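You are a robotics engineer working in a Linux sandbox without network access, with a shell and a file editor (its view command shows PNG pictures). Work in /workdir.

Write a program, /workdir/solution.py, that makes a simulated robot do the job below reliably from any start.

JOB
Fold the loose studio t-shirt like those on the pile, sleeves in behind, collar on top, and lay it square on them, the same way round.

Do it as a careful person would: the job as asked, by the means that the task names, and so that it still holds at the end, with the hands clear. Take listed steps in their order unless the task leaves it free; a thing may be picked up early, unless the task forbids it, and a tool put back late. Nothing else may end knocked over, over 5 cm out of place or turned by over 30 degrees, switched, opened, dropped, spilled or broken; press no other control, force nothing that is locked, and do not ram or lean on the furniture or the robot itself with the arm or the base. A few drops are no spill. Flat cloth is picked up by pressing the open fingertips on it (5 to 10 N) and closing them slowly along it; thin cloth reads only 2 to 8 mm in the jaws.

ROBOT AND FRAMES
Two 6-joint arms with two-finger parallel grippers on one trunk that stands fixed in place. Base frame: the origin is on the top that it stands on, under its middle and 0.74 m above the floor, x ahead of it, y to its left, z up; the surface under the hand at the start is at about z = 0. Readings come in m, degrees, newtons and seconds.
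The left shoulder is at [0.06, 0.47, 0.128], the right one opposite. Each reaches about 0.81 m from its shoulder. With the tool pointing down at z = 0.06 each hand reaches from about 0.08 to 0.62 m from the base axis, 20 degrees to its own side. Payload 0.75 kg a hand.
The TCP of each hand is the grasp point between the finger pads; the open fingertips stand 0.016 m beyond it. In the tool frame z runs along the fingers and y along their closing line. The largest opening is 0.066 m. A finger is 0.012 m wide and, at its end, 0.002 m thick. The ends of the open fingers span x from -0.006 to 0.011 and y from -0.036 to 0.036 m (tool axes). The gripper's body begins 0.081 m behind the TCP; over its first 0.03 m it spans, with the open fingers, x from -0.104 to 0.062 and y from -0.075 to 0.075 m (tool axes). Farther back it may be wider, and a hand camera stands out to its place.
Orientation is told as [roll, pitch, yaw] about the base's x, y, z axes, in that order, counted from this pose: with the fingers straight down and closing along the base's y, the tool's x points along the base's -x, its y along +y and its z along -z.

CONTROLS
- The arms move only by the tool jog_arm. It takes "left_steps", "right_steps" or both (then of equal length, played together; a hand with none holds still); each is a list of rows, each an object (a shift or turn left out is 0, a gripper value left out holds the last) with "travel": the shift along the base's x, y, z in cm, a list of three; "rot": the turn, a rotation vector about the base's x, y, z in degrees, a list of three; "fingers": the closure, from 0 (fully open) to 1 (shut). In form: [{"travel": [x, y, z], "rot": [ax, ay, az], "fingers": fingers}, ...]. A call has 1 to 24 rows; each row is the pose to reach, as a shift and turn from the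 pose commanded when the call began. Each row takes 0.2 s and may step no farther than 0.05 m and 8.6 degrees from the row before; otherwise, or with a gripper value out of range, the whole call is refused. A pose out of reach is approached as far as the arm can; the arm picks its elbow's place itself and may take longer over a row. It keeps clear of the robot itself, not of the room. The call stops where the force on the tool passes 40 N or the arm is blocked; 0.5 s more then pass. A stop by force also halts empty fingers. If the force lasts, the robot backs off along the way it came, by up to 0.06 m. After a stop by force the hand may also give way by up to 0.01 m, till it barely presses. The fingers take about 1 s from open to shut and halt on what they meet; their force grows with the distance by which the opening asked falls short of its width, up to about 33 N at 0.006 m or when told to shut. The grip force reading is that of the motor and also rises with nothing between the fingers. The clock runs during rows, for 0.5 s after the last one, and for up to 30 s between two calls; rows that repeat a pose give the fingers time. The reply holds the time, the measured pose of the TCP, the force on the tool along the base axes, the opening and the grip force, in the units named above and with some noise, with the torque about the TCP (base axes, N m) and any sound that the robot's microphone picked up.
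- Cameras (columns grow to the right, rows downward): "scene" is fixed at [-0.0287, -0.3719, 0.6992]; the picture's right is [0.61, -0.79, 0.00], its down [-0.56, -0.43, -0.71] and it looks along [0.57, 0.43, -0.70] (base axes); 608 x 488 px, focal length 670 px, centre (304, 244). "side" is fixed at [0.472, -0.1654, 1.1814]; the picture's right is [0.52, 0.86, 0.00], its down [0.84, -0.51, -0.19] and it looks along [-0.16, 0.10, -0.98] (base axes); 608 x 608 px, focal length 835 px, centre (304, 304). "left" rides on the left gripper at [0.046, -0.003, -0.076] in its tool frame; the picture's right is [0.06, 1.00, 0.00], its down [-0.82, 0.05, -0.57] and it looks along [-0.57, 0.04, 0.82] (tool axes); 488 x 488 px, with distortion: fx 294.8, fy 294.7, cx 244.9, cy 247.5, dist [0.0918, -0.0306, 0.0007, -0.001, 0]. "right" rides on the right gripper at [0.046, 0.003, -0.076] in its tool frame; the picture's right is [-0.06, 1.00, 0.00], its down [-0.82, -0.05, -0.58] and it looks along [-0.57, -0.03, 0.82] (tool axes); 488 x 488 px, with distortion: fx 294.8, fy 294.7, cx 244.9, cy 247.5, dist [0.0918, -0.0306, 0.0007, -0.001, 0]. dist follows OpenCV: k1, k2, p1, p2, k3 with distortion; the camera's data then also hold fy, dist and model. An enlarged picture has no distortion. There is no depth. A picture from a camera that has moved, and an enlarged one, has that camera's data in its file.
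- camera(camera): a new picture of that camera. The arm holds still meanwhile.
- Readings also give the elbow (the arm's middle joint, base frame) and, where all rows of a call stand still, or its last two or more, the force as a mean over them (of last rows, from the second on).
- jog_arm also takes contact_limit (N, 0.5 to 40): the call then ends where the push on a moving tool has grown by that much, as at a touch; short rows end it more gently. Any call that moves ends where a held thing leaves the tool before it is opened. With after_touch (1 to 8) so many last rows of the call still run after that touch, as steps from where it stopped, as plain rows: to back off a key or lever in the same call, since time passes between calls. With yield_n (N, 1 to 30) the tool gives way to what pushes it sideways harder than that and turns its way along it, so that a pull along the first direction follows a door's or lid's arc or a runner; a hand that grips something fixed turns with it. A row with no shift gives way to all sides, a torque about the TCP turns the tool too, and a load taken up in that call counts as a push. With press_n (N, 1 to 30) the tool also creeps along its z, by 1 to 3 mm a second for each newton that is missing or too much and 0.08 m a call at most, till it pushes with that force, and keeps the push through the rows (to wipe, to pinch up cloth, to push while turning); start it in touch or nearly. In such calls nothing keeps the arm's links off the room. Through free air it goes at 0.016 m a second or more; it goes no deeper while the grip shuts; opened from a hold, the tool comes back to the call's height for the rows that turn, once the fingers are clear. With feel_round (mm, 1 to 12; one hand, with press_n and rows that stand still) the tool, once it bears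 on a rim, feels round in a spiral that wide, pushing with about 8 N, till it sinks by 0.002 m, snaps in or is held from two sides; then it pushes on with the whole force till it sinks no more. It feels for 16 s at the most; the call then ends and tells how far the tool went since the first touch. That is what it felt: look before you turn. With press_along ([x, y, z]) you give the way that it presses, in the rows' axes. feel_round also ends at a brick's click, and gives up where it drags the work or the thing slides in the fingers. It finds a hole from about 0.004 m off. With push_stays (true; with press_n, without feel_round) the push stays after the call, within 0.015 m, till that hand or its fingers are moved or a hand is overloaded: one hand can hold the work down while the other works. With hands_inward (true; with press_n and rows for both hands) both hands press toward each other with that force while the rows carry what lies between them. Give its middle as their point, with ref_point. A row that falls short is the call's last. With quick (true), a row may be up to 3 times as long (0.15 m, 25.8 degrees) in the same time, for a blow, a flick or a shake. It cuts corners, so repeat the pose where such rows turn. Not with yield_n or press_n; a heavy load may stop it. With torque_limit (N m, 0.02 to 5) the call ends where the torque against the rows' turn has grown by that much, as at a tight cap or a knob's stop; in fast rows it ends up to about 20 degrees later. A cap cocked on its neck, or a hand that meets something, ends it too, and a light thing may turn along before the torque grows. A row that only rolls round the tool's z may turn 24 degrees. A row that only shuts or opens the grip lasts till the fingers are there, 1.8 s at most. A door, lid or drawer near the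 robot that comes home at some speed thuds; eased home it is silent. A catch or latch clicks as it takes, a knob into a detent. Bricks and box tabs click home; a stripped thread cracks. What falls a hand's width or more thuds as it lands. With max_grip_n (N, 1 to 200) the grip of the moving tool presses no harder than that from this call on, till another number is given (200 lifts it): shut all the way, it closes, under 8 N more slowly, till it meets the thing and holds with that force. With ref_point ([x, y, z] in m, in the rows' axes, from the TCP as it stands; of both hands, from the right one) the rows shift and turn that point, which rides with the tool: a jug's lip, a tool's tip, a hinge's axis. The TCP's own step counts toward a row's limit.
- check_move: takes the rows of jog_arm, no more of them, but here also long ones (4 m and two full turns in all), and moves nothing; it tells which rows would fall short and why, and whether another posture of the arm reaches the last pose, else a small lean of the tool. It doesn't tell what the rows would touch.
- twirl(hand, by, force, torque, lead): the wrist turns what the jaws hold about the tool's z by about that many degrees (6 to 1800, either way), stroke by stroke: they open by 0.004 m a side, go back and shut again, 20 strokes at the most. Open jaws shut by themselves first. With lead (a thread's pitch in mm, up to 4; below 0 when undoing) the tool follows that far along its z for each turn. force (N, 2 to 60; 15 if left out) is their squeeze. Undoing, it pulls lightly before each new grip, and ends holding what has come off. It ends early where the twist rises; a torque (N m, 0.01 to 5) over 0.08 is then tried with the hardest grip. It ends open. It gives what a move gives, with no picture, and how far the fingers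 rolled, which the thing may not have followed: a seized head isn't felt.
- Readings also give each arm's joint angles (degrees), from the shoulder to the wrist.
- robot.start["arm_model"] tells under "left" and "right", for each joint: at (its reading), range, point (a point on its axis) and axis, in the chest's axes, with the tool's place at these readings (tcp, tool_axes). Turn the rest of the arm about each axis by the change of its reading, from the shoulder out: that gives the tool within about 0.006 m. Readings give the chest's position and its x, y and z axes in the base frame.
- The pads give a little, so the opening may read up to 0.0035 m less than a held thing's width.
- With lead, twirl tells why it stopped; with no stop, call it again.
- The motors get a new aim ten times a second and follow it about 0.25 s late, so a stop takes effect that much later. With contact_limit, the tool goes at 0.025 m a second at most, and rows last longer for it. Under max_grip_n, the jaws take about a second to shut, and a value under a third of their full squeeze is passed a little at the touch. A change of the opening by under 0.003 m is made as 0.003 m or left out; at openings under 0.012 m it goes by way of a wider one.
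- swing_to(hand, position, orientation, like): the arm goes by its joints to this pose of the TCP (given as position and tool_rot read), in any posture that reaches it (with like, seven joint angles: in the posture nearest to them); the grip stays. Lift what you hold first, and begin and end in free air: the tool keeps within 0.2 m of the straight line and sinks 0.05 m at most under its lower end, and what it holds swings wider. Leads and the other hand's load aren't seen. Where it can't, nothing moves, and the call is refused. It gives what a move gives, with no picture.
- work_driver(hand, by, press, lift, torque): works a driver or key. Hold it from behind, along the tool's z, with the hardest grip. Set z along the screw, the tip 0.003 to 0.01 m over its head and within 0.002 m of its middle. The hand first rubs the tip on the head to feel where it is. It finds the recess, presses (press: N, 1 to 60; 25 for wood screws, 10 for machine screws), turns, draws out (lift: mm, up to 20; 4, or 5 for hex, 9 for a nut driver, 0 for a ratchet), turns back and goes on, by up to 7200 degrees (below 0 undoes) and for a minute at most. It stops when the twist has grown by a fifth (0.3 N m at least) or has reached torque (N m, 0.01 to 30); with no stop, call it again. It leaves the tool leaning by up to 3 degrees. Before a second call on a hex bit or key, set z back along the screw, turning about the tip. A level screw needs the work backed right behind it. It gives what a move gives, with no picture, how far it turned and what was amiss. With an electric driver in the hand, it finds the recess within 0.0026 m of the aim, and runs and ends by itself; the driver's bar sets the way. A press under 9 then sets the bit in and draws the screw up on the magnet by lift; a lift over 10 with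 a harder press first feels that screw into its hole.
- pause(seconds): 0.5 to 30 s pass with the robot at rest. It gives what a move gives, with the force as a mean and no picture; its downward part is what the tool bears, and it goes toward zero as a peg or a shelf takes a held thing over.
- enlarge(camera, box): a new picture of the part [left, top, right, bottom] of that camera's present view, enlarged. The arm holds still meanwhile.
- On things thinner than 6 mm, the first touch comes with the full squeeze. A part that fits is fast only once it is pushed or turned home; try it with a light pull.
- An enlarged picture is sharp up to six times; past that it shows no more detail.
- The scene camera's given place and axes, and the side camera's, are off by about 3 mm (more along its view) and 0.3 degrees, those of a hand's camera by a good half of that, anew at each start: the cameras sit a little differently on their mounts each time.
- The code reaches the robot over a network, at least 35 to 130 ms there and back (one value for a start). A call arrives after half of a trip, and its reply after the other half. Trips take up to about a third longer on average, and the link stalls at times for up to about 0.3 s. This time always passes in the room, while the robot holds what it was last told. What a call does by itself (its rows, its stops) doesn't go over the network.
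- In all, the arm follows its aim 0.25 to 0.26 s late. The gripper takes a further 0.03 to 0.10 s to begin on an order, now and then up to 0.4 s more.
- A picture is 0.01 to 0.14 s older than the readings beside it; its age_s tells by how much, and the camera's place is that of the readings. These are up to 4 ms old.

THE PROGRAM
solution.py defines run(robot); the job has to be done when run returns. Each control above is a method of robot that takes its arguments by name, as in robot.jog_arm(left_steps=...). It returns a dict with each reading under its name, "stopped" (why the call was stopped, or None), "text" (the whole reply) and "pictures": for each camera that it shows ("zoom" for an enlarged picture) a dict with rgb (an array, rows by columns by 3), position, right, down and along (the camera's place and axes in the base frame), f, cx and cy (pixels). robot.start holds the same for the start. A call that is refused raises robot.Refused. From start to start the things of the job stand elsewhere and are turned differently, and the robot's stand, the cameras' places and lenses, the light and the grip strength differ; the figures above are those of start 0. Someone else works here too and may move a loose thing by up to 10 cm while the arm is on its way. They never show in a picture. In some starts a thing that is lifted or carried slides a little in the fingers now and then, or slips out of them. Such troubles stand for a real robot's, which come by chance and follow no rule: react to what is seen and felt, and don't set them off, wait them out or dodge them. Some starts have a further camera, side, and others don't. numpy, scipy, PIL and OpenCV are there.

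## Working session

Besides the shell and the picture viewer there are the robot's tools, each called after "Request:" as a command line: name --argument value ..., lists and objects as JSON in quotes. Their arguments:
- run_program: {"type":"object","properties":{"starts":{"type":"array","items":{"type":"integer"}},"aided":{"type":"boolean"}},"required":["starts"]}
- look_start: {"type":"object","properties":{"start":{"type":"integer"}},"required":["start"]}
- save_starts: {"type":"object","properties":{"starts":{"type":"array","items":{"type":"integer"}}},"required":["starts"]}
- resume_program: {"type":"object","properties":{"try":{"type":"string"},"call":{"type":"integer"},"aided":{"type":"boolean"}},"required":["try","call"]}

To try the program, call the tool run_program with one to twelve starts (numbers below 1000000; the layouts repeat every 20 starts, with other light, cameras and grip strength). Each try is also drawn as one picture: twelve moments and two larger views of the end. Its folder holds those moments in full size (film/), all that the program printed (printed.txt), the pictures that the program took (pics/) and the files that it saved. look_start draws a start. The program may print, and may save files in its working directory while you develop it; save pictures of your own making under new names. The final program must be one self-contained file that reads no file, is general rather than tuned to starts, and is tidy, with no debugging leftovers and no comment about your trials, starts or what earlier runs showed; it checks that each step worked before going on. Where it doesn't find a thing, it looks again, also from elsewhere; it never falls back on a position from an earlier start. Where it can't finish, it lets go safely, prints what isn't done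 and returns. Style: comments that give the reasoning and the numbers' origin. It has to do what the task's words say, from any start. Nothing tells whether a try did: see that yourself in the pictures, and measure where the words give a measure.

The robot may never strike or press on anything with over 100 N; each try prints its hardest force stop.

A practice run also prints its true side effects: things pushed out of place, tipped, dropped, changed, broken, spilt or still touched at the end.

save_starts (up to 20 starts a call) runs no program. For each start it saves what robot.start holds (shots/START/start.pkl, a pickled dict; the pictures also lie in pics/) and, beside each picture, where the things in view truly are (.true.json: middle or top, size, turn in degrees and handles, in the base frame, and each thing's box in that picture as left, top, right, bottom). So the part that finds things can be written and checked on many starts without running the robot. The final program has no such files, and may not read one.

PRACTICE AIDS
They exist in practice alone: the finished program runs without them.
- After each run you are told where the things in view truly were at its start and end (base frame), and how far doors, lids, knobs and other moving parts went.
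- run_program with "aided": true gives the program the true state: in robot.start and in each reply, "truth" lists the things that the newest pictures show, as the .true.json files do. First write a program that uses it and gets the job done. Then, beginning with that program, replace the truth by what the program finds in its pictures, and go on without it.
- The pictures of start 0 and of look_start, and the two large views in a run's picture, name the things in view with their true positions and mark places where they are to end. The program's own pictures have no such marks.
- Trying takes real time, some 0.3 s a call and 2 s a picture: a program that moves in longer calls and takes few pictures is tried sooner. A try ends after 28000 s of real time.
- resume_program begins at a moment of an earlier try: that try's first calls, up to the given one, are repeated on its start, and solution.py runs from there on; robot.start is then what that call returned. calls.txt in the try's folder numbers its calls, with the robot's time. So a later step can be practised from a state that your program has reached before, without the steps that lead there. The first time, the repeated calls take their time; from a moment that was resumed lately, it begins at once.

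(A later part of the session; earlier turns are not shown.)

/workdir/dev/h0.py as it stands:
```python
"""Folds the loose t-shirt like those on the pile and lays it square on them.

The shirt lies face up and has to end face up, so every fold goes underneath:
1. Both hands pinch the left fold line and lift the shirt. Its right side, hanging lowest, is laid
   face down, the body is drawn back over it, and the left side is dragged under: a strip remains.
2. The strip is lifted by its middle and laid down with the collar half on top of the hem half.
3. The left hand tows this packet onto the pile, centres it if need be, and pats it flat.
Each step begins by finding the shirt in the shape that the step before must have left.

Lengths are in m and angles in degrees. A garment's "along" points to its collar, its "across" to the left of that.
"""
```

```bash
cd /workdir/dev; grep -l "Trying again" ../runs/0[4-9]*_start*/printed.txt; sed -n '/^S /,/^P /p' ../runs/075_start6033/log.txt | grep -v agree | cut -c1-200 | grep -v '^t='; grep -A1 '^P ' ../runs/075_start6033/log.txt | tail -1; grep -n "least\|taken = self.take(grips, OPEN" ../runs/075_start6033/solution.py; sed -n 1,40p hs.py; cat rs.py | head -40
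```

```text
../runs/075_start6033/printed.txt
S 384 167
    (333 -66) -1.8 L 384 W 167 top 22 box [170  85][-193   80][-194  -86][179 -84] own [-191   39][-189  -18][103  45][106 -48] neck [185   1]
pinch 0.0035 0.0065
   tips [ 3 -3  7] [0 3 3]
S 366 168
    (334 -68) 0.9 L 366 W 168 top 27 box [165  81][-190   83][-180  -93][167 -90] own [-189   46][-178  -24][98 43][ 98 -49] neck [174  -5]
pinch 0.0076 0.007
   tips [ 4 -3  7] [1 4 3]
P 202 183
    (346 -50) -2.2 L 202 W 183 top 39 box [-85  82][-104  -90][ 86 -89][113  85] own [111  87][ 91 -48][-13  37][-14 -44] neck [54 -8]
510:            x = optimize.least_squares(lambda y: residuals(y - 100, scale), x + 100, diff_step=1e-4,
697:    def take(self, grips, gap, least, pieces=()):
700:        A pinch thinner than least has missed layers. Gives where the fingertips took the cloth.
711:        if hands.pinch(grips, gap) < least:
717:        if min(hands.width(h) for h in grips) < 0.7 * least:
819:        shift, least = [(0, 0.0045), (0.005, 0.004), (-0.005, 0.003), (0, 0.003)][attempt]
824:        taken = self.take(grips, OPEN, least, [strip])
import re,sys,glob,numpy as np,itertools
ints=lambda s:np.array(re.findall(r'-?\d+',s),int)
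R=[]
for run in sys.argv[1:]:
  for f in sorted(glob.glob(f'/workdir/runs/{run}_start*/log.txt')):
    L=open(f).read().split('\n'); st=f.split('start')[1].split('/')[0]
    try: iS=[i for i,l in enumerate(L) if l.startswith('S ')][0]; iP=[i for i,l in enumerate(L) if l.startswith('P ')][0]
    except IndexError: continue
    m=re.match(r'\s+\((-?\d+) (-?\d+)\) (-?[\d.]+)',L[iS+1]); c=np.array([float(m[1]),float(m[2])]); hd=np.radians(float(m[3])); u=np.array([np.cos(hd),np.sin(hd)]); v=np.array([-u[1],u[0]])
    s=ints(L[iS+1].split('own')[1]); p=ints(L[iP+1].split('own')[1]); top=int(re.search(r'top (\d+)',L[iP+1])[1])
    ip=[i for i in range(iS,iP) if L[i].startswith('pinch')][-1]; w=[float(a)*1000 for a in L[ip].split()[1:]]
    T=[l for l in L[ip:iP] if l.startswith('t=')]
    g=[ints(T[0].split(h)[1].split('err')[0]) for h in('left','right')]; a=[(x[:2]-c)@u for x in g]
    tp=[ints(T[1].split(h)[1].split('err')[0]) for h in('left','right')]; d=tp[0]-tp[1]; yaw=np.degrees(np.arctan2(-d[0],d[1]))
    tips=ints(L[ip+1])
    R.append(dict(st=st,E=run>'030',pR=p[5]-p[9],pL=p[7]-p[9],top=top,sR=s[5]-s[9],sL=s[7]-s[9],sRx=s[8]-s[4],sLx=s[8]-s[6],yaw=yaw,wL=w[0],wR=w[1],nR=s[8]-a[1],nL=s[8]-a[0],hR=a[1]-s[2],hL=a[0]-s[0],W=int(L[iS].split()[2]),yR=(g[1][:2]-c)@v-s[9],yL=(g[0][:2]-c)@v-s[9],zR=tips[5],zL=tips[2],shd=float(m[3]),dt=float(T[2].split()[0][2:])-float(T[1].split()[0][2:])))
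R=[r for r in R if r['dt']<4 and r['pR']<90]
F=[k for k in R[0] if k not in('st','pR','pL','top')]
print(len(R))
for tgt in('pR','pL','top'):
    y=np.array([r[tgt] for r in R],float); out=[]
    for n in (0,1,2,3):
      for c in itertools.combinations(F,n):
        A=np.array([[1]+[r[k] for k in c] for r in R],float)
        H=A@np.linalg.pinv(A); e=(y-H@y)/(1-np.diag(H)); out.append((float(e.std().round(1)),c,np.linalg.lstsq(A,y,rcond=None)[0].round(2)[1:]))
    print(tgt,y.mean().round(),out[0][0])
    for n,k in((1,4),(2,2),(3,2)):
        for o in sorted([o for o in out if len(o[1])==n],key=lambda o:o[0])[:k]: print('   ',*o)
# rs.py RUN START 'dict(...)' : build a solution that goes on from the strip of that try
import sys,re,pickle,subprocess
from common import *
run,st,var=sys.argv[1:4]; d=f'/workdir/runs/{run}_start{st}'
D=pickle.load(open(d+'/dump.pkl','rb')); e=[x for x in D if x['tag']=='strip'][0]
L=open(d+'/log.txt').read().split('\n'); m=re.match(r'pile \((-?\d+) (-?\d+)\) (-?[\d.]+)',[l for l in L if l.startswith('pile')][0]); x,y,h=map(float,m.groups())
s0=load(int(st)%20)[0]; base={k:s0[k] for k in ('arm_model','chest position')}
calls=[l.split() for l in open(d+'/calls.txt') if l[0].isdigit()]
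n=[int(c[0]) for c in calls if c[-1]=='jog_arm' and abs(float(c[1])-e['clock'])<0.15][0]
open('x5.py','w').write(f'''

X.update({var})
def run(robot):
    import traceback
    class R:
        start = {{**{base!r}, **robot.start, 'pictures': dict.fromkeys({list(e['error'])!r})}}
        def __getattr__(self, k): return getattr(robot, k)
    try:
        log('K', {st}, X)
        j = Job(R()); j.eyes.error = {{k: np.array(v) for k, v in { {k:v.tolist() for k,v in e['error'].items()} !r}.items()}}
        j.hands.bias = {{h: j.eyes.error[h][6:] for h in HANDS}}
        j.pile = Piece(PILE, [{x/1000}, {y/1000}, {h}, *PILE.size]); j.fold = Piece(STRIP, [*STRIP_PLACE[:2], 0, *STRIP.size])
        for a in range(3):
            try: j.fold_in_half(a); break
            except Again: j.put_back()
        j.find_fold(0.4)
    except Exception: print('CRASH', traceback.format_exc()[-400:])
''')
subprocess.run('./mk.sh h0.py m2.py p2.py j7.py dbg1.py x5.py >/dev/null',shell=True); print('call',n)
```

```bash
cd /workdir; cp dev/final_078.py solution.py; ls dev | head -150; wc -l dev/final_078.py dev/j12.py; cat dev/mk.sh
```

```text
_mp.py
a1.py
ab.py
cf.py
cmp.py
common.py
dbg.py
dbg1.py
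e1.py
e10.py
e11.py
e12.py
e13.py
e14.py
e2.py
e3.py
e4.py
e5.py
e6.py
e7.py
e8.py
e9.py
ends.txt
es.py
fake.py
fake2.py
fake3.py
fe.py
final_030.py
final_059.py
final_078.py
fit.py
fit2.py
fs.py
gl.py
grid.py
h0.py
h1.py
h2.py
h3.py
hc.py
hd.py
hd2.py
hd3.py
hf.py
hf2.py
hm.py
hr.py
hs.py
j1.py
j10.py
j11.py
j12.py
j1_022.py
j1_024.py
j1_025.py
j1_026.py
j1_028.py
j1_030.py
j2.py
j3.py
j4.py
j5.py
j6.py
j7.py
j8.py
j9.py
jp.py
le.py
lib0.py
lib1.py
lib2.py
lib3.py
lib4.py
lib5.py
m0.py
m1.py
m1_025.py
m1_028.py
m2.py
m3.py
mk.sh
mont.py
ns.py
off.py
ov.py
p0.py
p1.py
p1_025.py
p1_028.py
p2.py
pe.py
pf.py
pf2.py
pics.py
pk.py
pk2.py
pn.py
pv.py
rg.py
rr.py
rs.py
rt.py
seq.py
sf.py
sh.py
sh2.py
sk.py
sk2.py
sk3.py
sq.py
st.py
t1.py
t2.py
t3.py
t4.py
t5.py
t6.py
t7.py
t8.py
tk.py
top.py
tops.py
tr.py
tr59.txt
tw.py
tz.py
un.py
un.txt
uv.py
v1.py
v8.py
x0.py
x1.py
x2.py
x3.py
x5.py
x6.py
x7.py
  935 dev/final_078.py
  386 dev/j12.py
 1321 total
#!/bin/bash
cd /workdir/dev; cat "$@" > /workdir/solution.py; python3 -m py_compile /workdir/solution.py && echo built; date
```

```bash
cd /workdir/dev; cat j12.py
```

```text
# ----------------------------------------------------------------- the job

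ANY_HEADING = range(-180, 180, 10)
ATTEMPTS = 4

# The folds are laid where both arms reach the whole length of the shirt, well short of the pile.
STRIP_PLACE = np.array([0.335, -0.075, 0.0])
PACKET_PLACE = np.array([0.34, -0.055, 0.0])
# An idle hand waits out of the other one's way and view.
PARK = {'left': (np.array([0.32, 0.24, 0.22]), tool(-45)), 'right': (np.array([0.3, -0.33, 0.22]), tool(40))}
# Looks at these places cover the part of the top on which the left hand can lay something down.
LEFT_ZONES = [np.array([x, y, 0.0]) for x, y in ((0.28, 0.24), (0.42, 0.24), (0.2, 0.2), (0.35, 0.4))]

# Where the hands pinch the flat shirt, as (along, across): by the hem and by the shoulder, just inside the left
# edge of a strip as wide as the pile. Jaws opened to PIN_GAP gather a pleat thick enough to carry the shirt.
PINS = {'left': (-0.1835, 0.076), 'right': (0.1555, 0.08)}
PIN_GAP = 0.042
# The pins' way down from their highest point, as (across, up) from the strip's middle. In the first OUTWARD rows
# they go to the right, so that the hanging right side lands face down up to its fold line. In the others they come
# back on an arc about that line, which lays the body over it and drags the left side, hanging from the pins, under.
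# The shoulder's arc is the higher one, since its sleeve has to trail instead of crumpling.
SWING = {
    'left': [(0.06, 0.298), (-0.034, 0.22), (-0.103, 0.165), (-0.148, 0.129), (-0.115, 0.123),
             (-0.069, 0.085), (-0.033, 0.047), (0.007, 0.032), (0.043, 0.026), (0.074, 0.016)],
    'right': [(0.06, 0.308), (-0.034, 0.229), (-0.096, 0.18), (-0.139, 0.15), (-0.105, 0.146),
              (-0.064, 0.123), (-0.026, 0.105), (0.009, 0.075), (0.041, 0.044), (0.067, 0.016)]}
OUTWARD = 4
# Where the hands pinch the strip, as (along, across). Wide open jaws there reach the lower edge of the right sleeve,
# which lies lowest and covers the left one: held with the fold, neither can droop and roll the shoulders out.
CREASE = {'left': (0.014, 0.021), 'right': (0.014, -0.034)}

INSET = 0.029      # wide open jaws this far inside an edge have one fingertip just beyond it: they take all layers
GATHER = 0.018     # closing there draws the rest of the packet this far toward the hand
PILE_HALF = np.array([0.0995, 0.09])       # half the flat shirt's length folded once; half the pile's width
TOLERANCE = 0.025                          # of the edges of a neat stack


def edge_at(piece, outline, ahead, side):
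    """How far to the left (side 1) or right (-1) of its middle the edge of piece runs, so far ahead."""
    near = (np.abs(outline[:, 0] - ahead) < 0.025) & (np.abs(outline[:, 1] - side * piece.width / 2) < 0.03)
    return np.median(outline[near, 1]) if near.any() else side * piece.width / 2


def shifted(way, shift):
    return {h: (tip + shift, rot) for h, (tip, rot) in way.items()}


class Job:
    def __init__(self, robot):
        self.hands = Hands(robot)
        self.eyes = Eyes(robot, self.hands)
        self.pile = None
        self.fold = None        # the partly folded shirt, as last seen or laid
        self.span = None        # the widest measure of the folded shirt
        self.taken = {}         # where the hands that are at the cloth took it

    # ---- looking

    def watch(self, hand, target, distance):
        """A view of target from that hand, the other one being parked."""
        way = {**PARK, hand: self.hands.arm[hand].lookout(target, distance)}
        self.hands.move(way, step=0.045, gap=OPEN)
        return self.eyes.look(hand)

    def find_shirt(self):
        """The flat shirt. The fixed cameras place it; until the pile is known its outline also sets them all right."""
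        eyes = self.eyes
        for attempt in range(ATTEMPTS):
            left = self.watch('left', STRIP_PLACE + [0.04 * attempt, 0, 0], 0.48)
            fixed = eyes.look(*eyes.fixed)
            known = [self.pile] if self.pile else []
            shirt = eyes.find(FLAT, fixed, ANY_HEADING, known) or eyes.find(FLAT, left, ANY_HEADING, known)
            if shirt is None:
                continue
            right = self.watch('right', shirt.centre, 0.5)
            views = left + right + fixed + eyes.look('left')
            if not known:
                for view in left + right:
                    eyes.aim(view, shirt)
            shirt, = eyes.fit(views, [shirt], known, cameras=() if known else list(eyes.spread))
            piles = [p for p in [eyes.search(PILE, views, ANY_HEADING, [shirt])] if p]
            if min(eyes.agreement(v, shirt, piles) for v in (left, right, views)) > 0.7:
                return shirt
        raise Trouble('no shirt was found lying flat')

    def find_pile(self, shirt):
        """Look down on the pile; the print lies at the end away from the collar."""
        eyes = self.eyes
        targets = ([self.pile.centre] if self.pile else []) + LEFT_ZONES
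        for _ in range(2 * len(LEFT_ZONES)):
            if not targets:
                break
            target = targets.pop(0)
            views = self.watch('left', target + PILE_TOP * UP, 0.38)
            pile = eyes.find(PILE, views, ANY_HEADING, [shirt])
            if pile is None:
                continue
            dots = eyes.printed(views, pile)
            if np.linalg.norm(pile.centre - target) > 0.04:
                targets.insert(0, pile.centre)
            elif dots is not None:
                # The bright dots lie mostly to one side: 25 degrees off the shirt's length.
                quarters = np.round(wrap(heading_of(-dots) - 25 - pile.heading) / 90)
                pile = Piece(PILE, [*pile.centre[:2], wrap(pile.heading + 90 * quarters), *PILE.size])
                self.pile, = eyes.fit(views, [pile], [shirt])
                if eyes.agreement(views, self.pile, [shirt]) > 0.75:
                    return
        raise Trouble('the pile was not found')

    def find_fold(self, distance):
        """The partly folded shirt and its outline. Finding it in its new shape shows that the fold worked."""
        eyes, laid = self.eyes, self.fold
        for _ in range(ATTEMPTS):
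            target = self.fold.centre
            # The errors of several views largely cancel in the fit; the outline is taken from the steepest.
            views = self.watch('left', target, distance) + eyes.look(*eyes.fixed)
            steep = self.watch('right', target, distance)
            piece = eyes.find(laid.shape, views + steep, laid.heading + np.arange(-40, 41, 10), [self.pile])
            if piece is None:
                continue
            self.fold = piece
            if np.linalg.norm(piece.centre - target) < 0.05 and eyes.agreement(steep, piece, [self.pile]) > 0.5:
                return piece, eyes.outline(steep, piece, [self.pile])
        raise Trouble('the shirt was not found in the shape that the last fold should have left')

    def stack_outline(self):
        """The outline of the pile with the shirt on it, from the pile's middle."""
        stack = Piece(STACK, self.pile.values)
        for distance in (0.43, 0.36, 0.5):
            views = self.watch('left', stack.at(0, 0, PILE_TOP), distance)
            outline = self.eyes.outline(views, stack, rim=0.15)
            if len(outline) > 30:
                return outline
        raise Trouble('the pile was lost from sight')

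    # ---- taking and letting go

    def approach(self, grips):
        """Go to well above grips. The hand that goes farther ahead moves first, so that it needn't pass the other."""
        for h in sorted(grips, key=lambda h: -grips[h][0][0]):
            self.hands.move(shifted({h: grips[h]}, 0.18 * UP), step=0.045)

    def take(self, grips, gap, least, pieces=()):
        """Pinch the cloth at grips and lift it a little, unless one of the pieces has been moved meanwhile.

        A pinch thinner than least (one value, or one a hand) has missed layers. Gives where the cloth was taken.
        """
        hands = self.hands
        hands.move(shifted(grips, 0.075 * UP), step=0.04, gap=gap)
        views = self.eyes.look(*self.eyes.fixed) if pieces else []
        for piece in pieces:
            others = [p for p in (*pieces, self.pile) if p is not piece]
            if self.eyes.agreement(views, piece, others, unseen=1) < 0.45:
                hands.move(shifted(grips, 0.16 * UP))
                raise Again('something was moved')
        self.taken = grips
        if (hands.pinch(grips, gap) < least).any():
            raise Again('the pinch was too thin')
        touched = {h: hands.tip(h)[0] for h in grips}
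        self.taken = {h: (np.r_[touched[h][:2], tip[2]], rot) for h, (tip, rot) in grips.items()}
        hands.holding = set(grips)
        hands.move(shifted(self.taken, 0.04 * UP))
        if (np.array([hands.width(h) for h in grips]) < 0.7 * least).any():
            raise Again('layers slipped out of the pinch')
        return touched

    def let_go(self, gap, *ways):
        """Open the hands that are at the cloth and take them away through ways."""
        self.hands.holding = set()
        self.hands.fingers(self.taken, gap)
        self.taken = {}
        for way in ways:
            self.hands.move(way, step=0.04, free=way is ways[-1])

    def put_back(self):
        """Break off: lay down what is still held where it was taken, and lift the hands clear."""
        hands, taken = self.hands, self.taken
        if taken:
            lifted, hands.holding = hands.holding, set()
            if lifted and any(hands.width(h) > EMPTY for h in taken):
                hands.move(shifted(taken, 0.04 * UP), shifted(taken, 0.008 * UP), free=False)
            self.let_go(0.05, shifted({h: hands.tip(h) for h in taken}, 0.12 * UP))

    # ---- the steps

    def bring_nearer(self, shirt):
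        """Draw the flat shirt toward the left arm till that hand can pinch upright. Gives whether it was drawn.

        A slanted pinch at the hem leaves its corner sticking out of the folds.
        """
        hands = self.hands
        # Drawn by the sleeve and the hem on the side that leads, the shirt stays flat.
        tips = {'left': shirt.at(0.095, 0.185, 0.002), 'right': shirt.at(-0.175, 0.12, 0.002)}
        toward = axes(heading_of(hands.arm['left'].shoulder - tips['right']))[0]
        cuff = np.array([shirt.at(0.1, 0.238), shirt.at(0.018, 0.187)])
        draw, pin = 0, shirt.at(*PINS['left'], 0.002)
        for farther in (0.04, 0.055, 0.07):
            heading, lean = hands.arm['left'].grip(pin + draw * toward, shirt.heading)
            upright = heading == shirt.heading and lean <= 0
            if upright or self.pile.distance(cuff + farther * toward).min() < 0.02:
                break
            draw = farther
        if not draw:
            return False
        grips = {h: (tip, tool(*hands.arm[h].grip(tip, shirt.heading))) for h, tip in tips.items()}
        self.approach(grips)
        self.take(grips, 0.036, 0.0015, [shirt])
        end = shifted(self.taken, (draw - 0.01) * toward)       # the pinch and the lift make up the rest
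        hands.move(shifted(end, 0.04 * UP), shifted(end, 0.006 * UP), free=False)
        self.let_go(0.04, shifted(end, 0.12 * UP))
        hands.move({'right': PARK['right']}, step=0.045)
        return True

    def fold_sides(self, attempt):
        """Fold both sides with their sleeves in behind, leaving a strip at STRIP_PLACE with its collar ahead."""
        hands = self.hands
        shirt = self.find_shirt()
        self.find_pile(shirt)
        if self.bring_nearer(shirt):
            shirt = self.find_shirt()
        slants = {h: hands.arm[h].grip(shirt.at(*PINS[h], 0.002), shirt.heading) for h in HANDS}
        # Jaws that close at a slant are set farther in, so that both fingertips stay on the cloth.
        inward = {h: SIDE[h] * PIN_GAP / 4 * abs(np.sin(np.radians(slants[h][0] - shirt.heading))) for h in HANDS}
        grips = {h: (shirt.at(*PINS[h], 0.002) + inward[h] * shirt.along, tool(*slants[h])) for h in HANDS}
        self.approach(grips)
        taken = self.take(grips, PIN_GAP + 0.004 * attempt, 0.0024, [shirt])
        # The hands keep the fold line between them just taut.
        pins = {h: shirt.local(taken[h])[0] + inward[h] - SIDE[h] * 0.002 for h in HANDS}
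        # Pressed on the flat shirt a hand reads 0.005 m high. Half of any difference is an error of its height,
        # which would shift the fold line; the other half is the joints' give.
        raised = {h: np.clip((taken[h][2] - 0.005) / 2, -0.004, 0.004) for h in HANDS}

        def held(places, share=1.0):
            """The hands with their pins at places (across, up), that share of the way from the shirt to the strip."""
            centre = shirt.centre + share * (STRIP_PLACE - shirt.centre)
            along, across = axes((1 - share) * shirt.heading)
            way = {}
            for h, (side, z) in zip(HANDS, places):
                heading, lean = slants[h][0] - share * shirt.heading, slants[h][1]
                rot = tool(heading, lean)
                if h == 'left':     # leaned toward its own shoulder, it reaches the far end of the swing
                    rot = turn(-18 * share * along) @ tool(heading, lean * (1 - share))
                way[h] = (centre + pins[h] * along + side * across + (z + raised[h]) * UP, rot)
            return way
        # From 0.36 m up the right sleeve, 0.32 m from the pins, hangs free.
        hands.move(*[held([(PINS[h][1] + share * (0.095 - PINS[h][1]), z) for h in HANDS], share)
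                     for share, z in ((0.3, 0.142), (0.6, 0.222), (0.85, 0.3), (1, 0.36))], step=0.04)
        hands.fingers(HANDS, None, None, None)      # the cloth stops swaying
        swing = [held(places) for places in zip(*SWING.values())]
        # Each halt lets the hands learn their miss, which changes as the joints reverse.
        for leg in (swing[:2], swing[2:OUTWARD], swing[OUTWARD:-1]):
            hands.move(*leg)
        hands.move(swing[-1], free=False)
        # Leaving outward draws the pleats open.
        self.let_go(0.03, held([(0.089, 0.047), (0.09, 0.047)]), held([(0.101, 0.112), (0.095, 0.112)]))
        self.fold = Piece(STRIP, [*STRIP_PLACE[:2], 0, *STRIP.size])

    def fold_in_half(self, attempt):
        """Fold the strip's hem half under its collar half, leaving a packet at PACKET_PLACE."""
        hands = self.hands
        strip, _ = self.find_fold(0.48)
        # The jaws close along the strip; leaning outward keeps the two hands' bodies apart.
        # Each attempt goes a little nearer to the edges, where the flaps lie more surely.
        grips = {h: (strip.at(along - 0.003 * attempt, across + SIDE[h] * 0.005 * attempt, 0.006),
                     tool(strip.heading - 90 * SIDE[h], 34)) for h, (along, across) in CREASE.items()}
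        hands.move({h: (strip.at(0, SIDE[h] * 0.19, 0.16), grips[h][1]) for h in HANDS}, step=0.045)
        # The body alone reads up to 0.004 m. That will do on the left; the right hand must have the flap too.
        taken = self.take(grips, OPEN, np.array([0.0024, 0.0048 - 0.0006 * attempt]), [strip])
        middle = (taken['left'] + taken['right']) / 2 * [1, 1, 0]
        reach = np.linalg.norm((taken['left'] - taken['right'])[:2]) / 2
        # Turned like the pile as far as both arms can, but never to the right, which would swing the right flap open.
        heading = np.clip(self.pile.heading, 0, 20)

        def held(ahead, z, aside=0, roll=0, share=1.0, out=0.004):
            """The hands with the fold so far ahead of the packet's middle, up and aside, pulling outward by out."""
            yaw = share * (heading - strip.heading)
            along, across = axes(strip.heading + yaw)
            centre = middle + share * (PACKET_PLACE - middle) + ahead * along + aside * across + z * UP
            return {h: (centre + SIDE[h] * (reach + out) * across, turn(-roll * across) @ turn(yaw * UP) @ grips[h][1])
                    for h in HANDS}
        # The hem lands first, and a little to the left, since it will lag by that much as it is towed over the
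        # pile's edge. The turn to the left brings part of that lead by itself, some 0.0005 m a degree.
        lead = 0.015 - 0.0005 * heading
        # Forward at a low slope first, so that the hem half closes on the sleeves, and up till both halves just
        # hang free. Then back and down on an arc, so that the cloth is laid out taut from its two ends.
        hands.move(held(0.07, 0.085, share=0.3), held(0.16, 0.125, share=0.6), held(0.23, 0.17, lead * 2 / 3),
                   held(0.2, 0.215, lead))
        hands.move(held(0.175, 0.185, lead), held(0.1, 0.155, -0.003, 4), held(0.02, 0.11, -0.003, 9),
                   held(-0.057, 0.042, roll=12), step=0.049, free=False)
        # The fingers leave backward, which draws the pleat out into a plain fold.
        self.let_go(0.03, held(-0.11, 0.047, roll=12), held(-0.11, 0.087, roll=12, out=0.02),
                    held(-0.11, 0.152, roll=12, out=0.13))
        self.fold = Piece(PACKET, [*PACKET_PLACE[:2], heading, *PACKET.size])

    def lay_on_pile(self, attempt):
        """Tow the packet by its left edge up onto the pile, which is beyond the right hand's reach."""
        hands = self.hands
        packet, outline = self.find_fold(0.4)
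        self.span = np.ptp(outline[:, 1])
        self.find_pile(packet)
        pile = self.pile
        # A towed packet swings in behind the hand, so the pinch lies on the line of the tow through its middle.
        slant = 0.7 * np.clip(wrap(heading_of(pile.centre - packet.centre) - heading_of(pile.across)), -20, 45)
        ahead = 0.002 - (packet.width / 2 - INSET) * np.tan(np.radians(slant))
        aside = edge_at(packet, outline, ahead, 1) - INSET
        # The slight lean puts the outer fingertip on the top while the inner one is on the packet.
        tip, rot = packet.at(ahead, aside, 0.006), turn(-5 * packet.along) @ tool(packet.heading)
        self.approach({'left': (tip, rot)})
        self.take({'left': (tip, rot)}, OPEN, 0.005 - 0.0007 * attempt, [packet, pile])
        # The heavier collar end lags by some 2.5 degrees and 0.006 m.
        onward = axes(pile.heading + slant + 2.5)[1]
        end = pile.at(ahead + 0.006, aside - GATHER)

        def held(short, z):
            return {'left': (end - short * onward + z * UP, turn((pile.heading - packet.heading) * UP) @ rot)}
        try:
            # High enough to ride over the pile's edge, low enough for the packet to keep its shape.
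            hands.move(held(0.2, 0.07), held(0.13, 0.09), held(0.07, 0.098), held(0.03, 0.098), held(0.005, 0.08),
                       held(0, 0.06), step=0.04, free=False)
        except Again:
            # A packet that slipped out well over the pile is left to the centring.
            if pile.distance(hands.tip('left')[0][None])[0] > -0.04:
                raise
        self.let_go(0.05, held(-0.02, 0.07), held(-0.02, 0.12))

    def centre_on_pile(self, attempt):
        """If the packet overhangs one side of the pile by nearly the tolerance, draw it over by its other edge."""
        hands, pile = self.hands, self.pile
        outline = self.stack_outline()
        ahead, farthest = outline[np.abs(outline[:, 1]).argmax()]
        side = -np.sign(farthest)
        # The other edge shows against the top only where it overhangs too; else it follows from the packet's width.
        other = (side * outline[:, 1]).max()
        other = other if other > PILE_HALF[1] + 0.007 else self.span - abs(farthest)
        shift = (abs(farthest) - other) / 2
        if abs(farthest) < PILE_HALF[1] + 0.8 * TOLERANCE or shift < 0.012:
            return
        tip = pile.at(np.clip(ahead / 2, -0.03, 0.03), side * (other - 0.008 - INSET), PILE_TOP + 0.006)
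        grip = {'left': (tip, turn(-5 * side * pile.along) @ tool(*hands.arm['left'].grip(tip, pile.heading)))}
        hands.move(shifted(grip, 0.14 * UP), step=0.045)
        self.take(grip, OPEN, 0.003)
        end = shifted(grip, side * (shift - 0.03) * pile.across)        # the pinch and the lift make up the rest
        hands.move(shifted(end, (0.03 + 0.4 * shift) * UP), shifted(end, 0.013 * UP), free=False)
        end = shifted(end, side * 0.02 * pile.across)
        self.let_go(0.05, shifted(end, 0.023 * UP), shifted(end, 0.08 * UP))

    def smooth(self, attempt):
        """Pat the shirt down to the thickness of those under it with the open fingertips."""
        pile = self.pile
        rot = tool(*self.hands.arm['left'].grip(pile.at(0, 0, PILE_TOP), pile.heading))
        spots = [(0.04, 0.04), (-0.01, 0.04), (-0.06, 0.04), (-0.06, -0.04), (-0.01, -0.04), (0.04, -0.04)]
        ways = [{'left': (pile.at(*spot, PILE_TOP + z), rot)} for spot in spots for z in (0.06, 0.015, 0.015, 0.06)]
        self.hands.move(shifted(ways[0], 0.04 * UP), step=0.045, gap=0.05)
        self.hands.move(*ways, step=0.025)

    def do(self):
        for step in (self.fold_sides, self.fold_in_half, self.lay_on_pile, self.centre_on_pile, self.smooth):
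            for attempt in range(ATTEMPTS):
                try:
                    step(attempt)
                    break
                except Again as reason:
                    if attempt == ATTEMPTS - 1:
                        raise
                    print('Trying again:', reason)
                    self.put_back()
        beyond = (np.abs(self.stack_outline()).max(0) - PILE_HALF).max()
        self.hands.move(PARK, step=0.045)
        if beyond > TOLERANCE:
            raise Trouble(f'the stack stands out by {100 * beyond:.1f} cm from where the pile lay')
        # What has come out of the folds droops on the pile and may not show in the stack's outline.
        if self.fold.width > 2 * PILE_HALF[1] + TOLERANCE:
            raise Trouble(f'the shirt was folded {100 * self.fold.width:.1f} cm wide: a sleeve or flap lies open')


def run(robot):
    job = Job(robot)
    try:
        job.do()
    except (Trouble, robot.Refused) as trouble:
        print('Not done:', trouble)
        try:
            job.put_back()
        except (Trouble, robot.Refused):
            job.hands.fingers(HANDS, OPEN)
```

```bash
cd /workdir/dev; cat h0.py; cat m3.py
```

```text
"""Folds the loose t-shirt like those on the pile and lays it square on them.

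The shirt lies face up and has to end face up, so every fold goes underneath:
1. Both hands pinch the left fold line and lift the shirt. Its right side, hanging lowest, is laid
   face down, the body is drawn back over it, and the left side is dragged under: a strip remains.
2. The strip is lifted by its middle and laid down with the collar half on top of the hem half.
3. The left hand tows this packet onto the pile, centres it if need be, and pats it flat.
Each step begins by finding the shirt in the shape that the step before must have left.

Lengths are in m and angles in degrees. A garment's "along" points to its collar, its "across" to the left of that.
"""
import cv2
import numpy as np
from scipy import ndimage, optimize
from scipy.spatial.transform import Rotation

HANDS = ('left', 'right')
SIDE = {'left': 1, 'right': -1}
UP = np.array([0.0, 0.0, 1.0])


class Trouble(Exception):
    """A step went wrong; the text says how."""


class Again(Trouble):
    """A step went wrong in a way that another attempt may mend."""


# ---------------------------------------------------------------- geometry


def unit(a):
    return a / np.linalg.norm(a)


def axes(heading):
    """Level unit vectors along a heading (degrees from base x) and to its left."""
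    c, s = np.cos(np.radians(heading)), np.sin(np.radians(heading))
    return np.array([c, s, 0.0]), np.array([-s, c, 0.0])


def heading_of(a):
    return np.degrees(np.arctan2(a[1], a[0]))


def wrap(angle):
    return (angle + 180) % 360 - 180


def turn(vector):
    """Rotation matrix of a rotation vector in degrees."""
    return cv2.Rodrigues(np.radians(np.asarray(vector, float)))[0]


def turn_between(a, b):
    """Rotation vector (degrees, base axes) that takes orientation a to b."""
    return Rotation.from_matrix(b @ a.T).as_rotvec(degrees=True)


FINGERS_DOWN = np.diag([-1.0, 1.0, -1.0])


def tool(heading, lean=0.0):
    """Tool that closes across the heading, its fingers leaning along it."""
    return turn(-lean * axes(heading)[1]) @ turn(heading * UP) @ FINGERS_DOWN


def between(start, goal, step):
    """Even steps from start to goal ({hand: (position, rot)}), none over step (m) or a row's turn."""
    spins = {h: turn_between(start[h][1], goal[h][1]) for h in goal}
    count = max(max(np.linalg.norm(goal[h][0] - start[h][0]) / step, np.linalg.norm(spins[h]) / 8.3) for h in goal)
    count = max(1, int(np.ceil(count)))
    for k in np.arange(1, count + 1) / count:
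        yield {h: (start[h][0] + k * (goal[h][0] - start[h][0]), turn(k * spins[h]) @ start[h][1]) for h in goal}


# -------------------------------------------------------------------- arms

TIP = 0.016        # fingertips beyond the TCP
OPEN = 0.066       # widest opening
EMPTY = 0.0012     # jaws that read less hold no cloth


class Arm:
    """Kinematics of one arm, and where its soft joints come to rest."""

    # Measured on this type of arm: a joint trails its command by so many degrees in the direction of
    # travel (friction), and sags by so many degrees for each metre of the levers named in trail().
    FRICTION = np.array([0.14, 1.07, 0.32, 0.2, 0.1, 0.0])
    SAG = (-5.2, 6.6, -1.2, 4.3)

    def __init__(self, model, chest):
        self.joints = [j for j, a in enumerate(model['axis']) if np.any(a)]
        self.zero = np.array(model['at'])[self.joints]
        self.axis = [unit(np.array(model['axis'][j])) for j in self.joints]
        self.point = np.array(model['point'])[self.joints] + chest
        self.tcp = np.array(model['tcp']) + chest
        self.axes = np.array(model['tool_axes']).T
        self.shoulder, elbow, wrist = self.point[[1, 2, 4]]
        self.upper, self.fore, self.hand = (
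            np.linalg.norm(d) for d in (elbow - self.shoulder, wrist - elbow, self.tcp - wrist))

    def chain(self, q):
        """TCP, tool axes and the joints' points and axes at joint angles q."""
        rot, shift, points, dirs = np.eye(3), np.zeros(3), [], []
        for axis, point, angle in zip(self.axis, self.point, q - self.zero):
            points.append(rot @ point + shift)
            dirs.append(rot @ axis)
            step = turn(axis * angle)
            shift, rot = rot @ (point - step @ point) + shift, rot @ step
        return rot @ self.tcp + shift, rot @ self.axes, np.array(points), np.array(dirs)

    def misread(self, q, bias):
        """(spin, shift) that take places on the hand as read to the true ones, the joints being off by bias."""
        read, true = self.chain(q), self.chain(q + bias)
        spin = true[1] @ read[1].T
        return spin, true[0] - spin @ read[0]

    def follow(self, q, tcp, rot):
        """Joint angles for a pose near that of q (damped Newton steps)."""
        for _ in range(3):
            p, r, points, dirs = self.chain(q)
            jac = np.hstack([np.cross(dirs, p - points), dirs]).T
            miss = np.r_[tcp - p, np.radians(turn_between(r, rot))]
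            q = q + np.degrees(np.linalg.solve(jac.T @ jac + 1e-4 * np.eye(6), jac.T @ miss))
        return q

    def trail(self, q, drift):
        """Command minus resting place of the TCP; drift is each joint's last direction (-1 to 1)."""
        p, _, points, dirs = self.chain(q)

        def lever(joint, load):
            return np.cross(load - points[joint], UP) @ dirs[joint]
        angles = self.FRICTION * drift
        angles[1] += self.SAG[0] * lever(1, points[2]) + self.SAG[1] * lever(1, points[4])
        angles[2] += self.SAG[2] * lever(2, points[4])
        angles[4] += self.SAG[3] * lever(4, p)
        return np.radians(angles) @ np.cross(dirs, p - points)

    def slack(self, tip, rot):
        """How far (about m) a fingertip pose lies inside the comfortable reach; below 0 it is outside."""
        wrist = tip - (TIP + self.hand) * rot[:, 2] - self.shoulder
        dist, out = np.linalg.norm(wrist), np.hypot(*wrist[:2])
        spare = self.upper + self.fore - 0.026 - dist      # keep the elbow off its stretched pose
        if spare < -0.02 or dist < 0.1:
            return min(spare, dist - 0.2)
        rise = np.arctan2(wrist[2], out) + np.arccos(
            (self.upper ** 2 + dist ** 2 - self.fore ** 2) / (2 * self.upper * dist))
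        elbow = self.upper * np.r_[np.cos(rise) * wrist[:2] / out, np.sin(rise)]
        bend = np.degrees(np.arccos(np.clip(unit(wrist - elbow) @ rot[:, 2], -1, 1)))
        # The wrist bends to 126 degrees and the upper arm sinks to about 10 above level. It must not
        # lean back past upright either: a wall may stand right behind the shoulder.
        return min(spare, (115 - bend) * 0.003, (np.degrees(rise) - 13) * 0.005, (92 - np.degrees(rise)) * 0.004)

    def eased(self, tip, rot):
        """rot, leaned from or toward the shoulder as little as the reach needs."""
        across = axes(heading_of(tip - self.shoulder))[1]
        tries = []
        for lean in sorted(range(-40, 71, 2), key=abs):
            tries.append(turn(-lean * across) @ rot)
            if self.slack(tip, tries[-1]) >= 0:
                return tries[-1]
        return max(tries, key=lambda r: self.slack(tip, r))

    def grip(self, tip, heading):
        """(heading, lean) of a tool in reach of tip whose fingertips both meet the top, near (heading, 0)."""
        def cost(choice):
            rot = tool(*choice)
            slack = min(self.slack(tip + z * UP, rot) for z in (0, 0.03))
            wrist = tip - (TIP + self.hand) * rot[:, 2]
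            cramped = max(0, 0.17 - np.hypot(*wrist[:2]))       # by the trunk
            sprawl = max(0, choice[1] - 32)                     # the forearm would come near the other hand
            return 2 * abs(choice[0] - heading) + abs(choice[1]) + 20 * sprawl + 1e4 * max(0, -slack) + 1e3 * cramped
        return min(((heading + s, l) for s in range(-60, 61, 5) for l in range(-12, 45, 4)), key=cost)

    def lookout(self, target, distance):
        """Fingertip pose from which the hand's camera sees target, as nearly from above as can be."""
        def pose(choice):
            heading = heading_of(target - self.shoulder) + choice[0]
            rot = tool(heading, choice[1])
            # The part of the picture that the fingers leave free lies about 16 degrees ahead of them.
            sight = turn(-16 * axes(heading)[1]) @ rot[:, 2]
            return target - distance * sight - rot @ [0.046, 0, -0.076 - TIP], rot

        def cost(choice):
            tip, rot = pose(choice)
            trunk = min(np.hypot(*p[:2]) for p in (tip, tip + rot @ [0.06, 0, -0.12]))
            cramped = max(0, 0.005 - self.slack(tip, rot)) + max(0, 0.17 - trunk)
            return abs(choice[1] + 16) + 0.1 * abs(choice[0]) + 1e4 * cramped
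        swings = np.sign(self.shoulder[1]) * np.arange(-30, 91, 15)      # toward the working heading, straight ahead
        return pose(min(((s, l) for s in swings for l in range(-25, 41, 5)), key=cost))


class Hands:
    """Moves the fingertips through given poses, making up for the joints' softness and bias."""

    def __init__(self, robot):
        self.robot, self.reading = robot, robot.start
        chest = np.array(robot.start['chest position'])
        self.arm = {h: Arm(robot.start['arm_model'][h], chest) for h in HANDS}
        self.bias = {h: np.zeros(6) for h in HANDS}        # true minus read joint angles
        self.sent = {h: self.read(h) for h in HANDS}       # the commanded pose
        self.drift = {h: np.zeros(6) for h in HANDS}
        self.offset = {}                                   # what Arm.trail leaves unexplained
        self.holding = set()
        self.learn(HANDS)

    def read(self, hand):
        rot = Rotation.from_euler('xyz', self.reading[hand + '_tool_rot'], degrees=True).as_matrix()
        return np.array(self.reading[hand + '_position'], float), rot @ FINGERS_DOWN

    def angles(self, hand):
        return np.array(self.reading[hand + '_joint angles'], float)[self.arm[hand].joints]

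    def width(self, hand):
        return self.reading[hand + '_grip_width']

    def pose(self, hand):
        """True place of the TCP, and the tool's axes as commanded."""
        spin, shift = self.arm[hand].misread(self.angles(hand), self.bias[hand])
        return spin @ self.read(hand)[0] + shift, spin @ self.sent[hand][1]

    def tip(self, hand):
        tcp, rot = self.pose(hand)
        return tcp + TIP * rot[:, 2], rot

    def learn(self, hands):
        for h in hands:
            self.offset[h] = self.sent[h][0] - self.read(h)[0] - self.arm[h].trail(self.angles(h), self.drift[h])

    def send(self, rows, **options):
        """Run rows, each {hand: (tcp, rot, opening or None)} as read. Gives how many of them ran."""
        hands = list(rows[0])
        for first in range(0, len(rows), 24):
            part = rows[first:first + 24]
            steps = {h + '_steps': [
                {'travel': ((p - self.sent[h][0]) * 100).tolist(), 'rot': turn_between(self.sent[h][1], r).tolist(),
                 **({} if gap is None else {'fingers': float(np.clip(1 - gap / OPEN, 0, 1))})}
                for p, r, gap in (row[h] for row in part)] for h in hands}
            self.reading = self.robot.jog_arm(**steps, **options)
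            if self.reading['stopped'] or 'out of reach' in self.reading['text']:
                self.sent.update({h: self.read(h) for h in hands})
                self.learn(hands)
                return first + int(np.argmin(
                    [sum(np.linalg.norm(row[h][0] - self.sent[h][0]) for h in hands) for row in part]))
            self.sent.update({h: part[-1][h][:2] for h in hands})
        return len(rows)

    def plan(self, ways, step, gap):
        """Rows through ways, and for each row the number of the way that it leads to."""
        now = {h: self.tip(h) for h in ways[0]}
        q = {h: self.arm[h].follow(self.angles(h), *self.pose(h)) for h in now}
        last = {h: self.sent[h] for h in now}
        rows, leads_to = [], []
        for number, way in enumerate(ways):
            goal = {h: (tip, self.arm[h].eased(tip, rot)) for h, (tip, rot) in way.items()}
            for poses in between(now, goal, step):
                aim = {}
                for h, (tip, rot) in poses.items():
                    arm = self.arm[h]
                    r = arm.eased(tip, rot)
                    p = tip - TIP * r[:, 2]
                    before, q[h] = q[h], arm.follow(q[h], p, r)
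                    self.drift[h] = np.clip(self.drift[h] + (q[h] - before) / 0.3, -1, 1)
                    spin, shift = arm.misread(q[h] - self.bias[h], self.bias[h])
                    aim[h] = (spin.T @ (p - shift) + arm.trail(q[h], self.drift[h]) + self.offset[h], spin.T @ r)
                for row in between(last, aim, 0.049):
                    rows.append({h: (*row[h], gap) for h in row})
                    leads_to.append(number)
                last = aim
            now = goal
        return rows, leads_to

    def move(self, *ways, step=0.03, gap=None, free=True):
        """Go through ways, each {hand: (fingertip, rot)}, in rows of about step (m).

        free says that the hands end in free air, so that their miss can be learned from.
        """
        gently = {}
        for _ in range(3):
            rows, leads_to = self.plan(ways, step, gap)
            ran = self.send(rows, **gently)
            for h in self.holding:
                if self.width(h) < EMPTY:
                    raise Again(f'the cloth slipped from the {h} hand')
            if ran == len(rows):
                if free:
                    self.learn(ways[0])
                return
            if self.reading['stopped'] and 'left the tool' not in self.reading['stopped']:
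                if gently:
                    raise Trouble('a hand met something')
                # The force is reckoned from the motors and may leap in free air, so feel the way on once, slowly.
                gently = dict(contact_limit=30)
            ways = ways[leads_to[ran]:]
            if len(ways) == 1 and all(np.linalg.norm(self.tip(h)[0] - p) < 0.012 for h, (p, _) in ways[0].items()):
                return
        raise Trouble('a pose is out of reach')

    def fingers(self, hands, *gaps, **options):
        self.send([{h: (*self.sent[h], gap) for h in hands} for gap in gaps], **options)

    def pinch(self, grips, gap):
        """From above grips, press the open fingertips on the cloth and close them along it. Gives the openings."""
        self.move({h: (p + 0.04 * UP, r) for h, (p, r) in grips.items()}, step=0.04, gap=gap)
        self.move({h: (p + 0.012 * UP, r) for h, (p, r) in grips.items()}, free=False)
        press = dict(press_n=8, press_along=[0, 0, -1])
        self.fingers(grips, *[gap] * 5, **press)
        self.fingers(grips, *np.arange(gap - 0.006, 0.012, -0.006), 0, **press)
        self.fingers(grips, 0)
        self.learn(grips)
        return np.array([self.width(h) for h in grips])
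```

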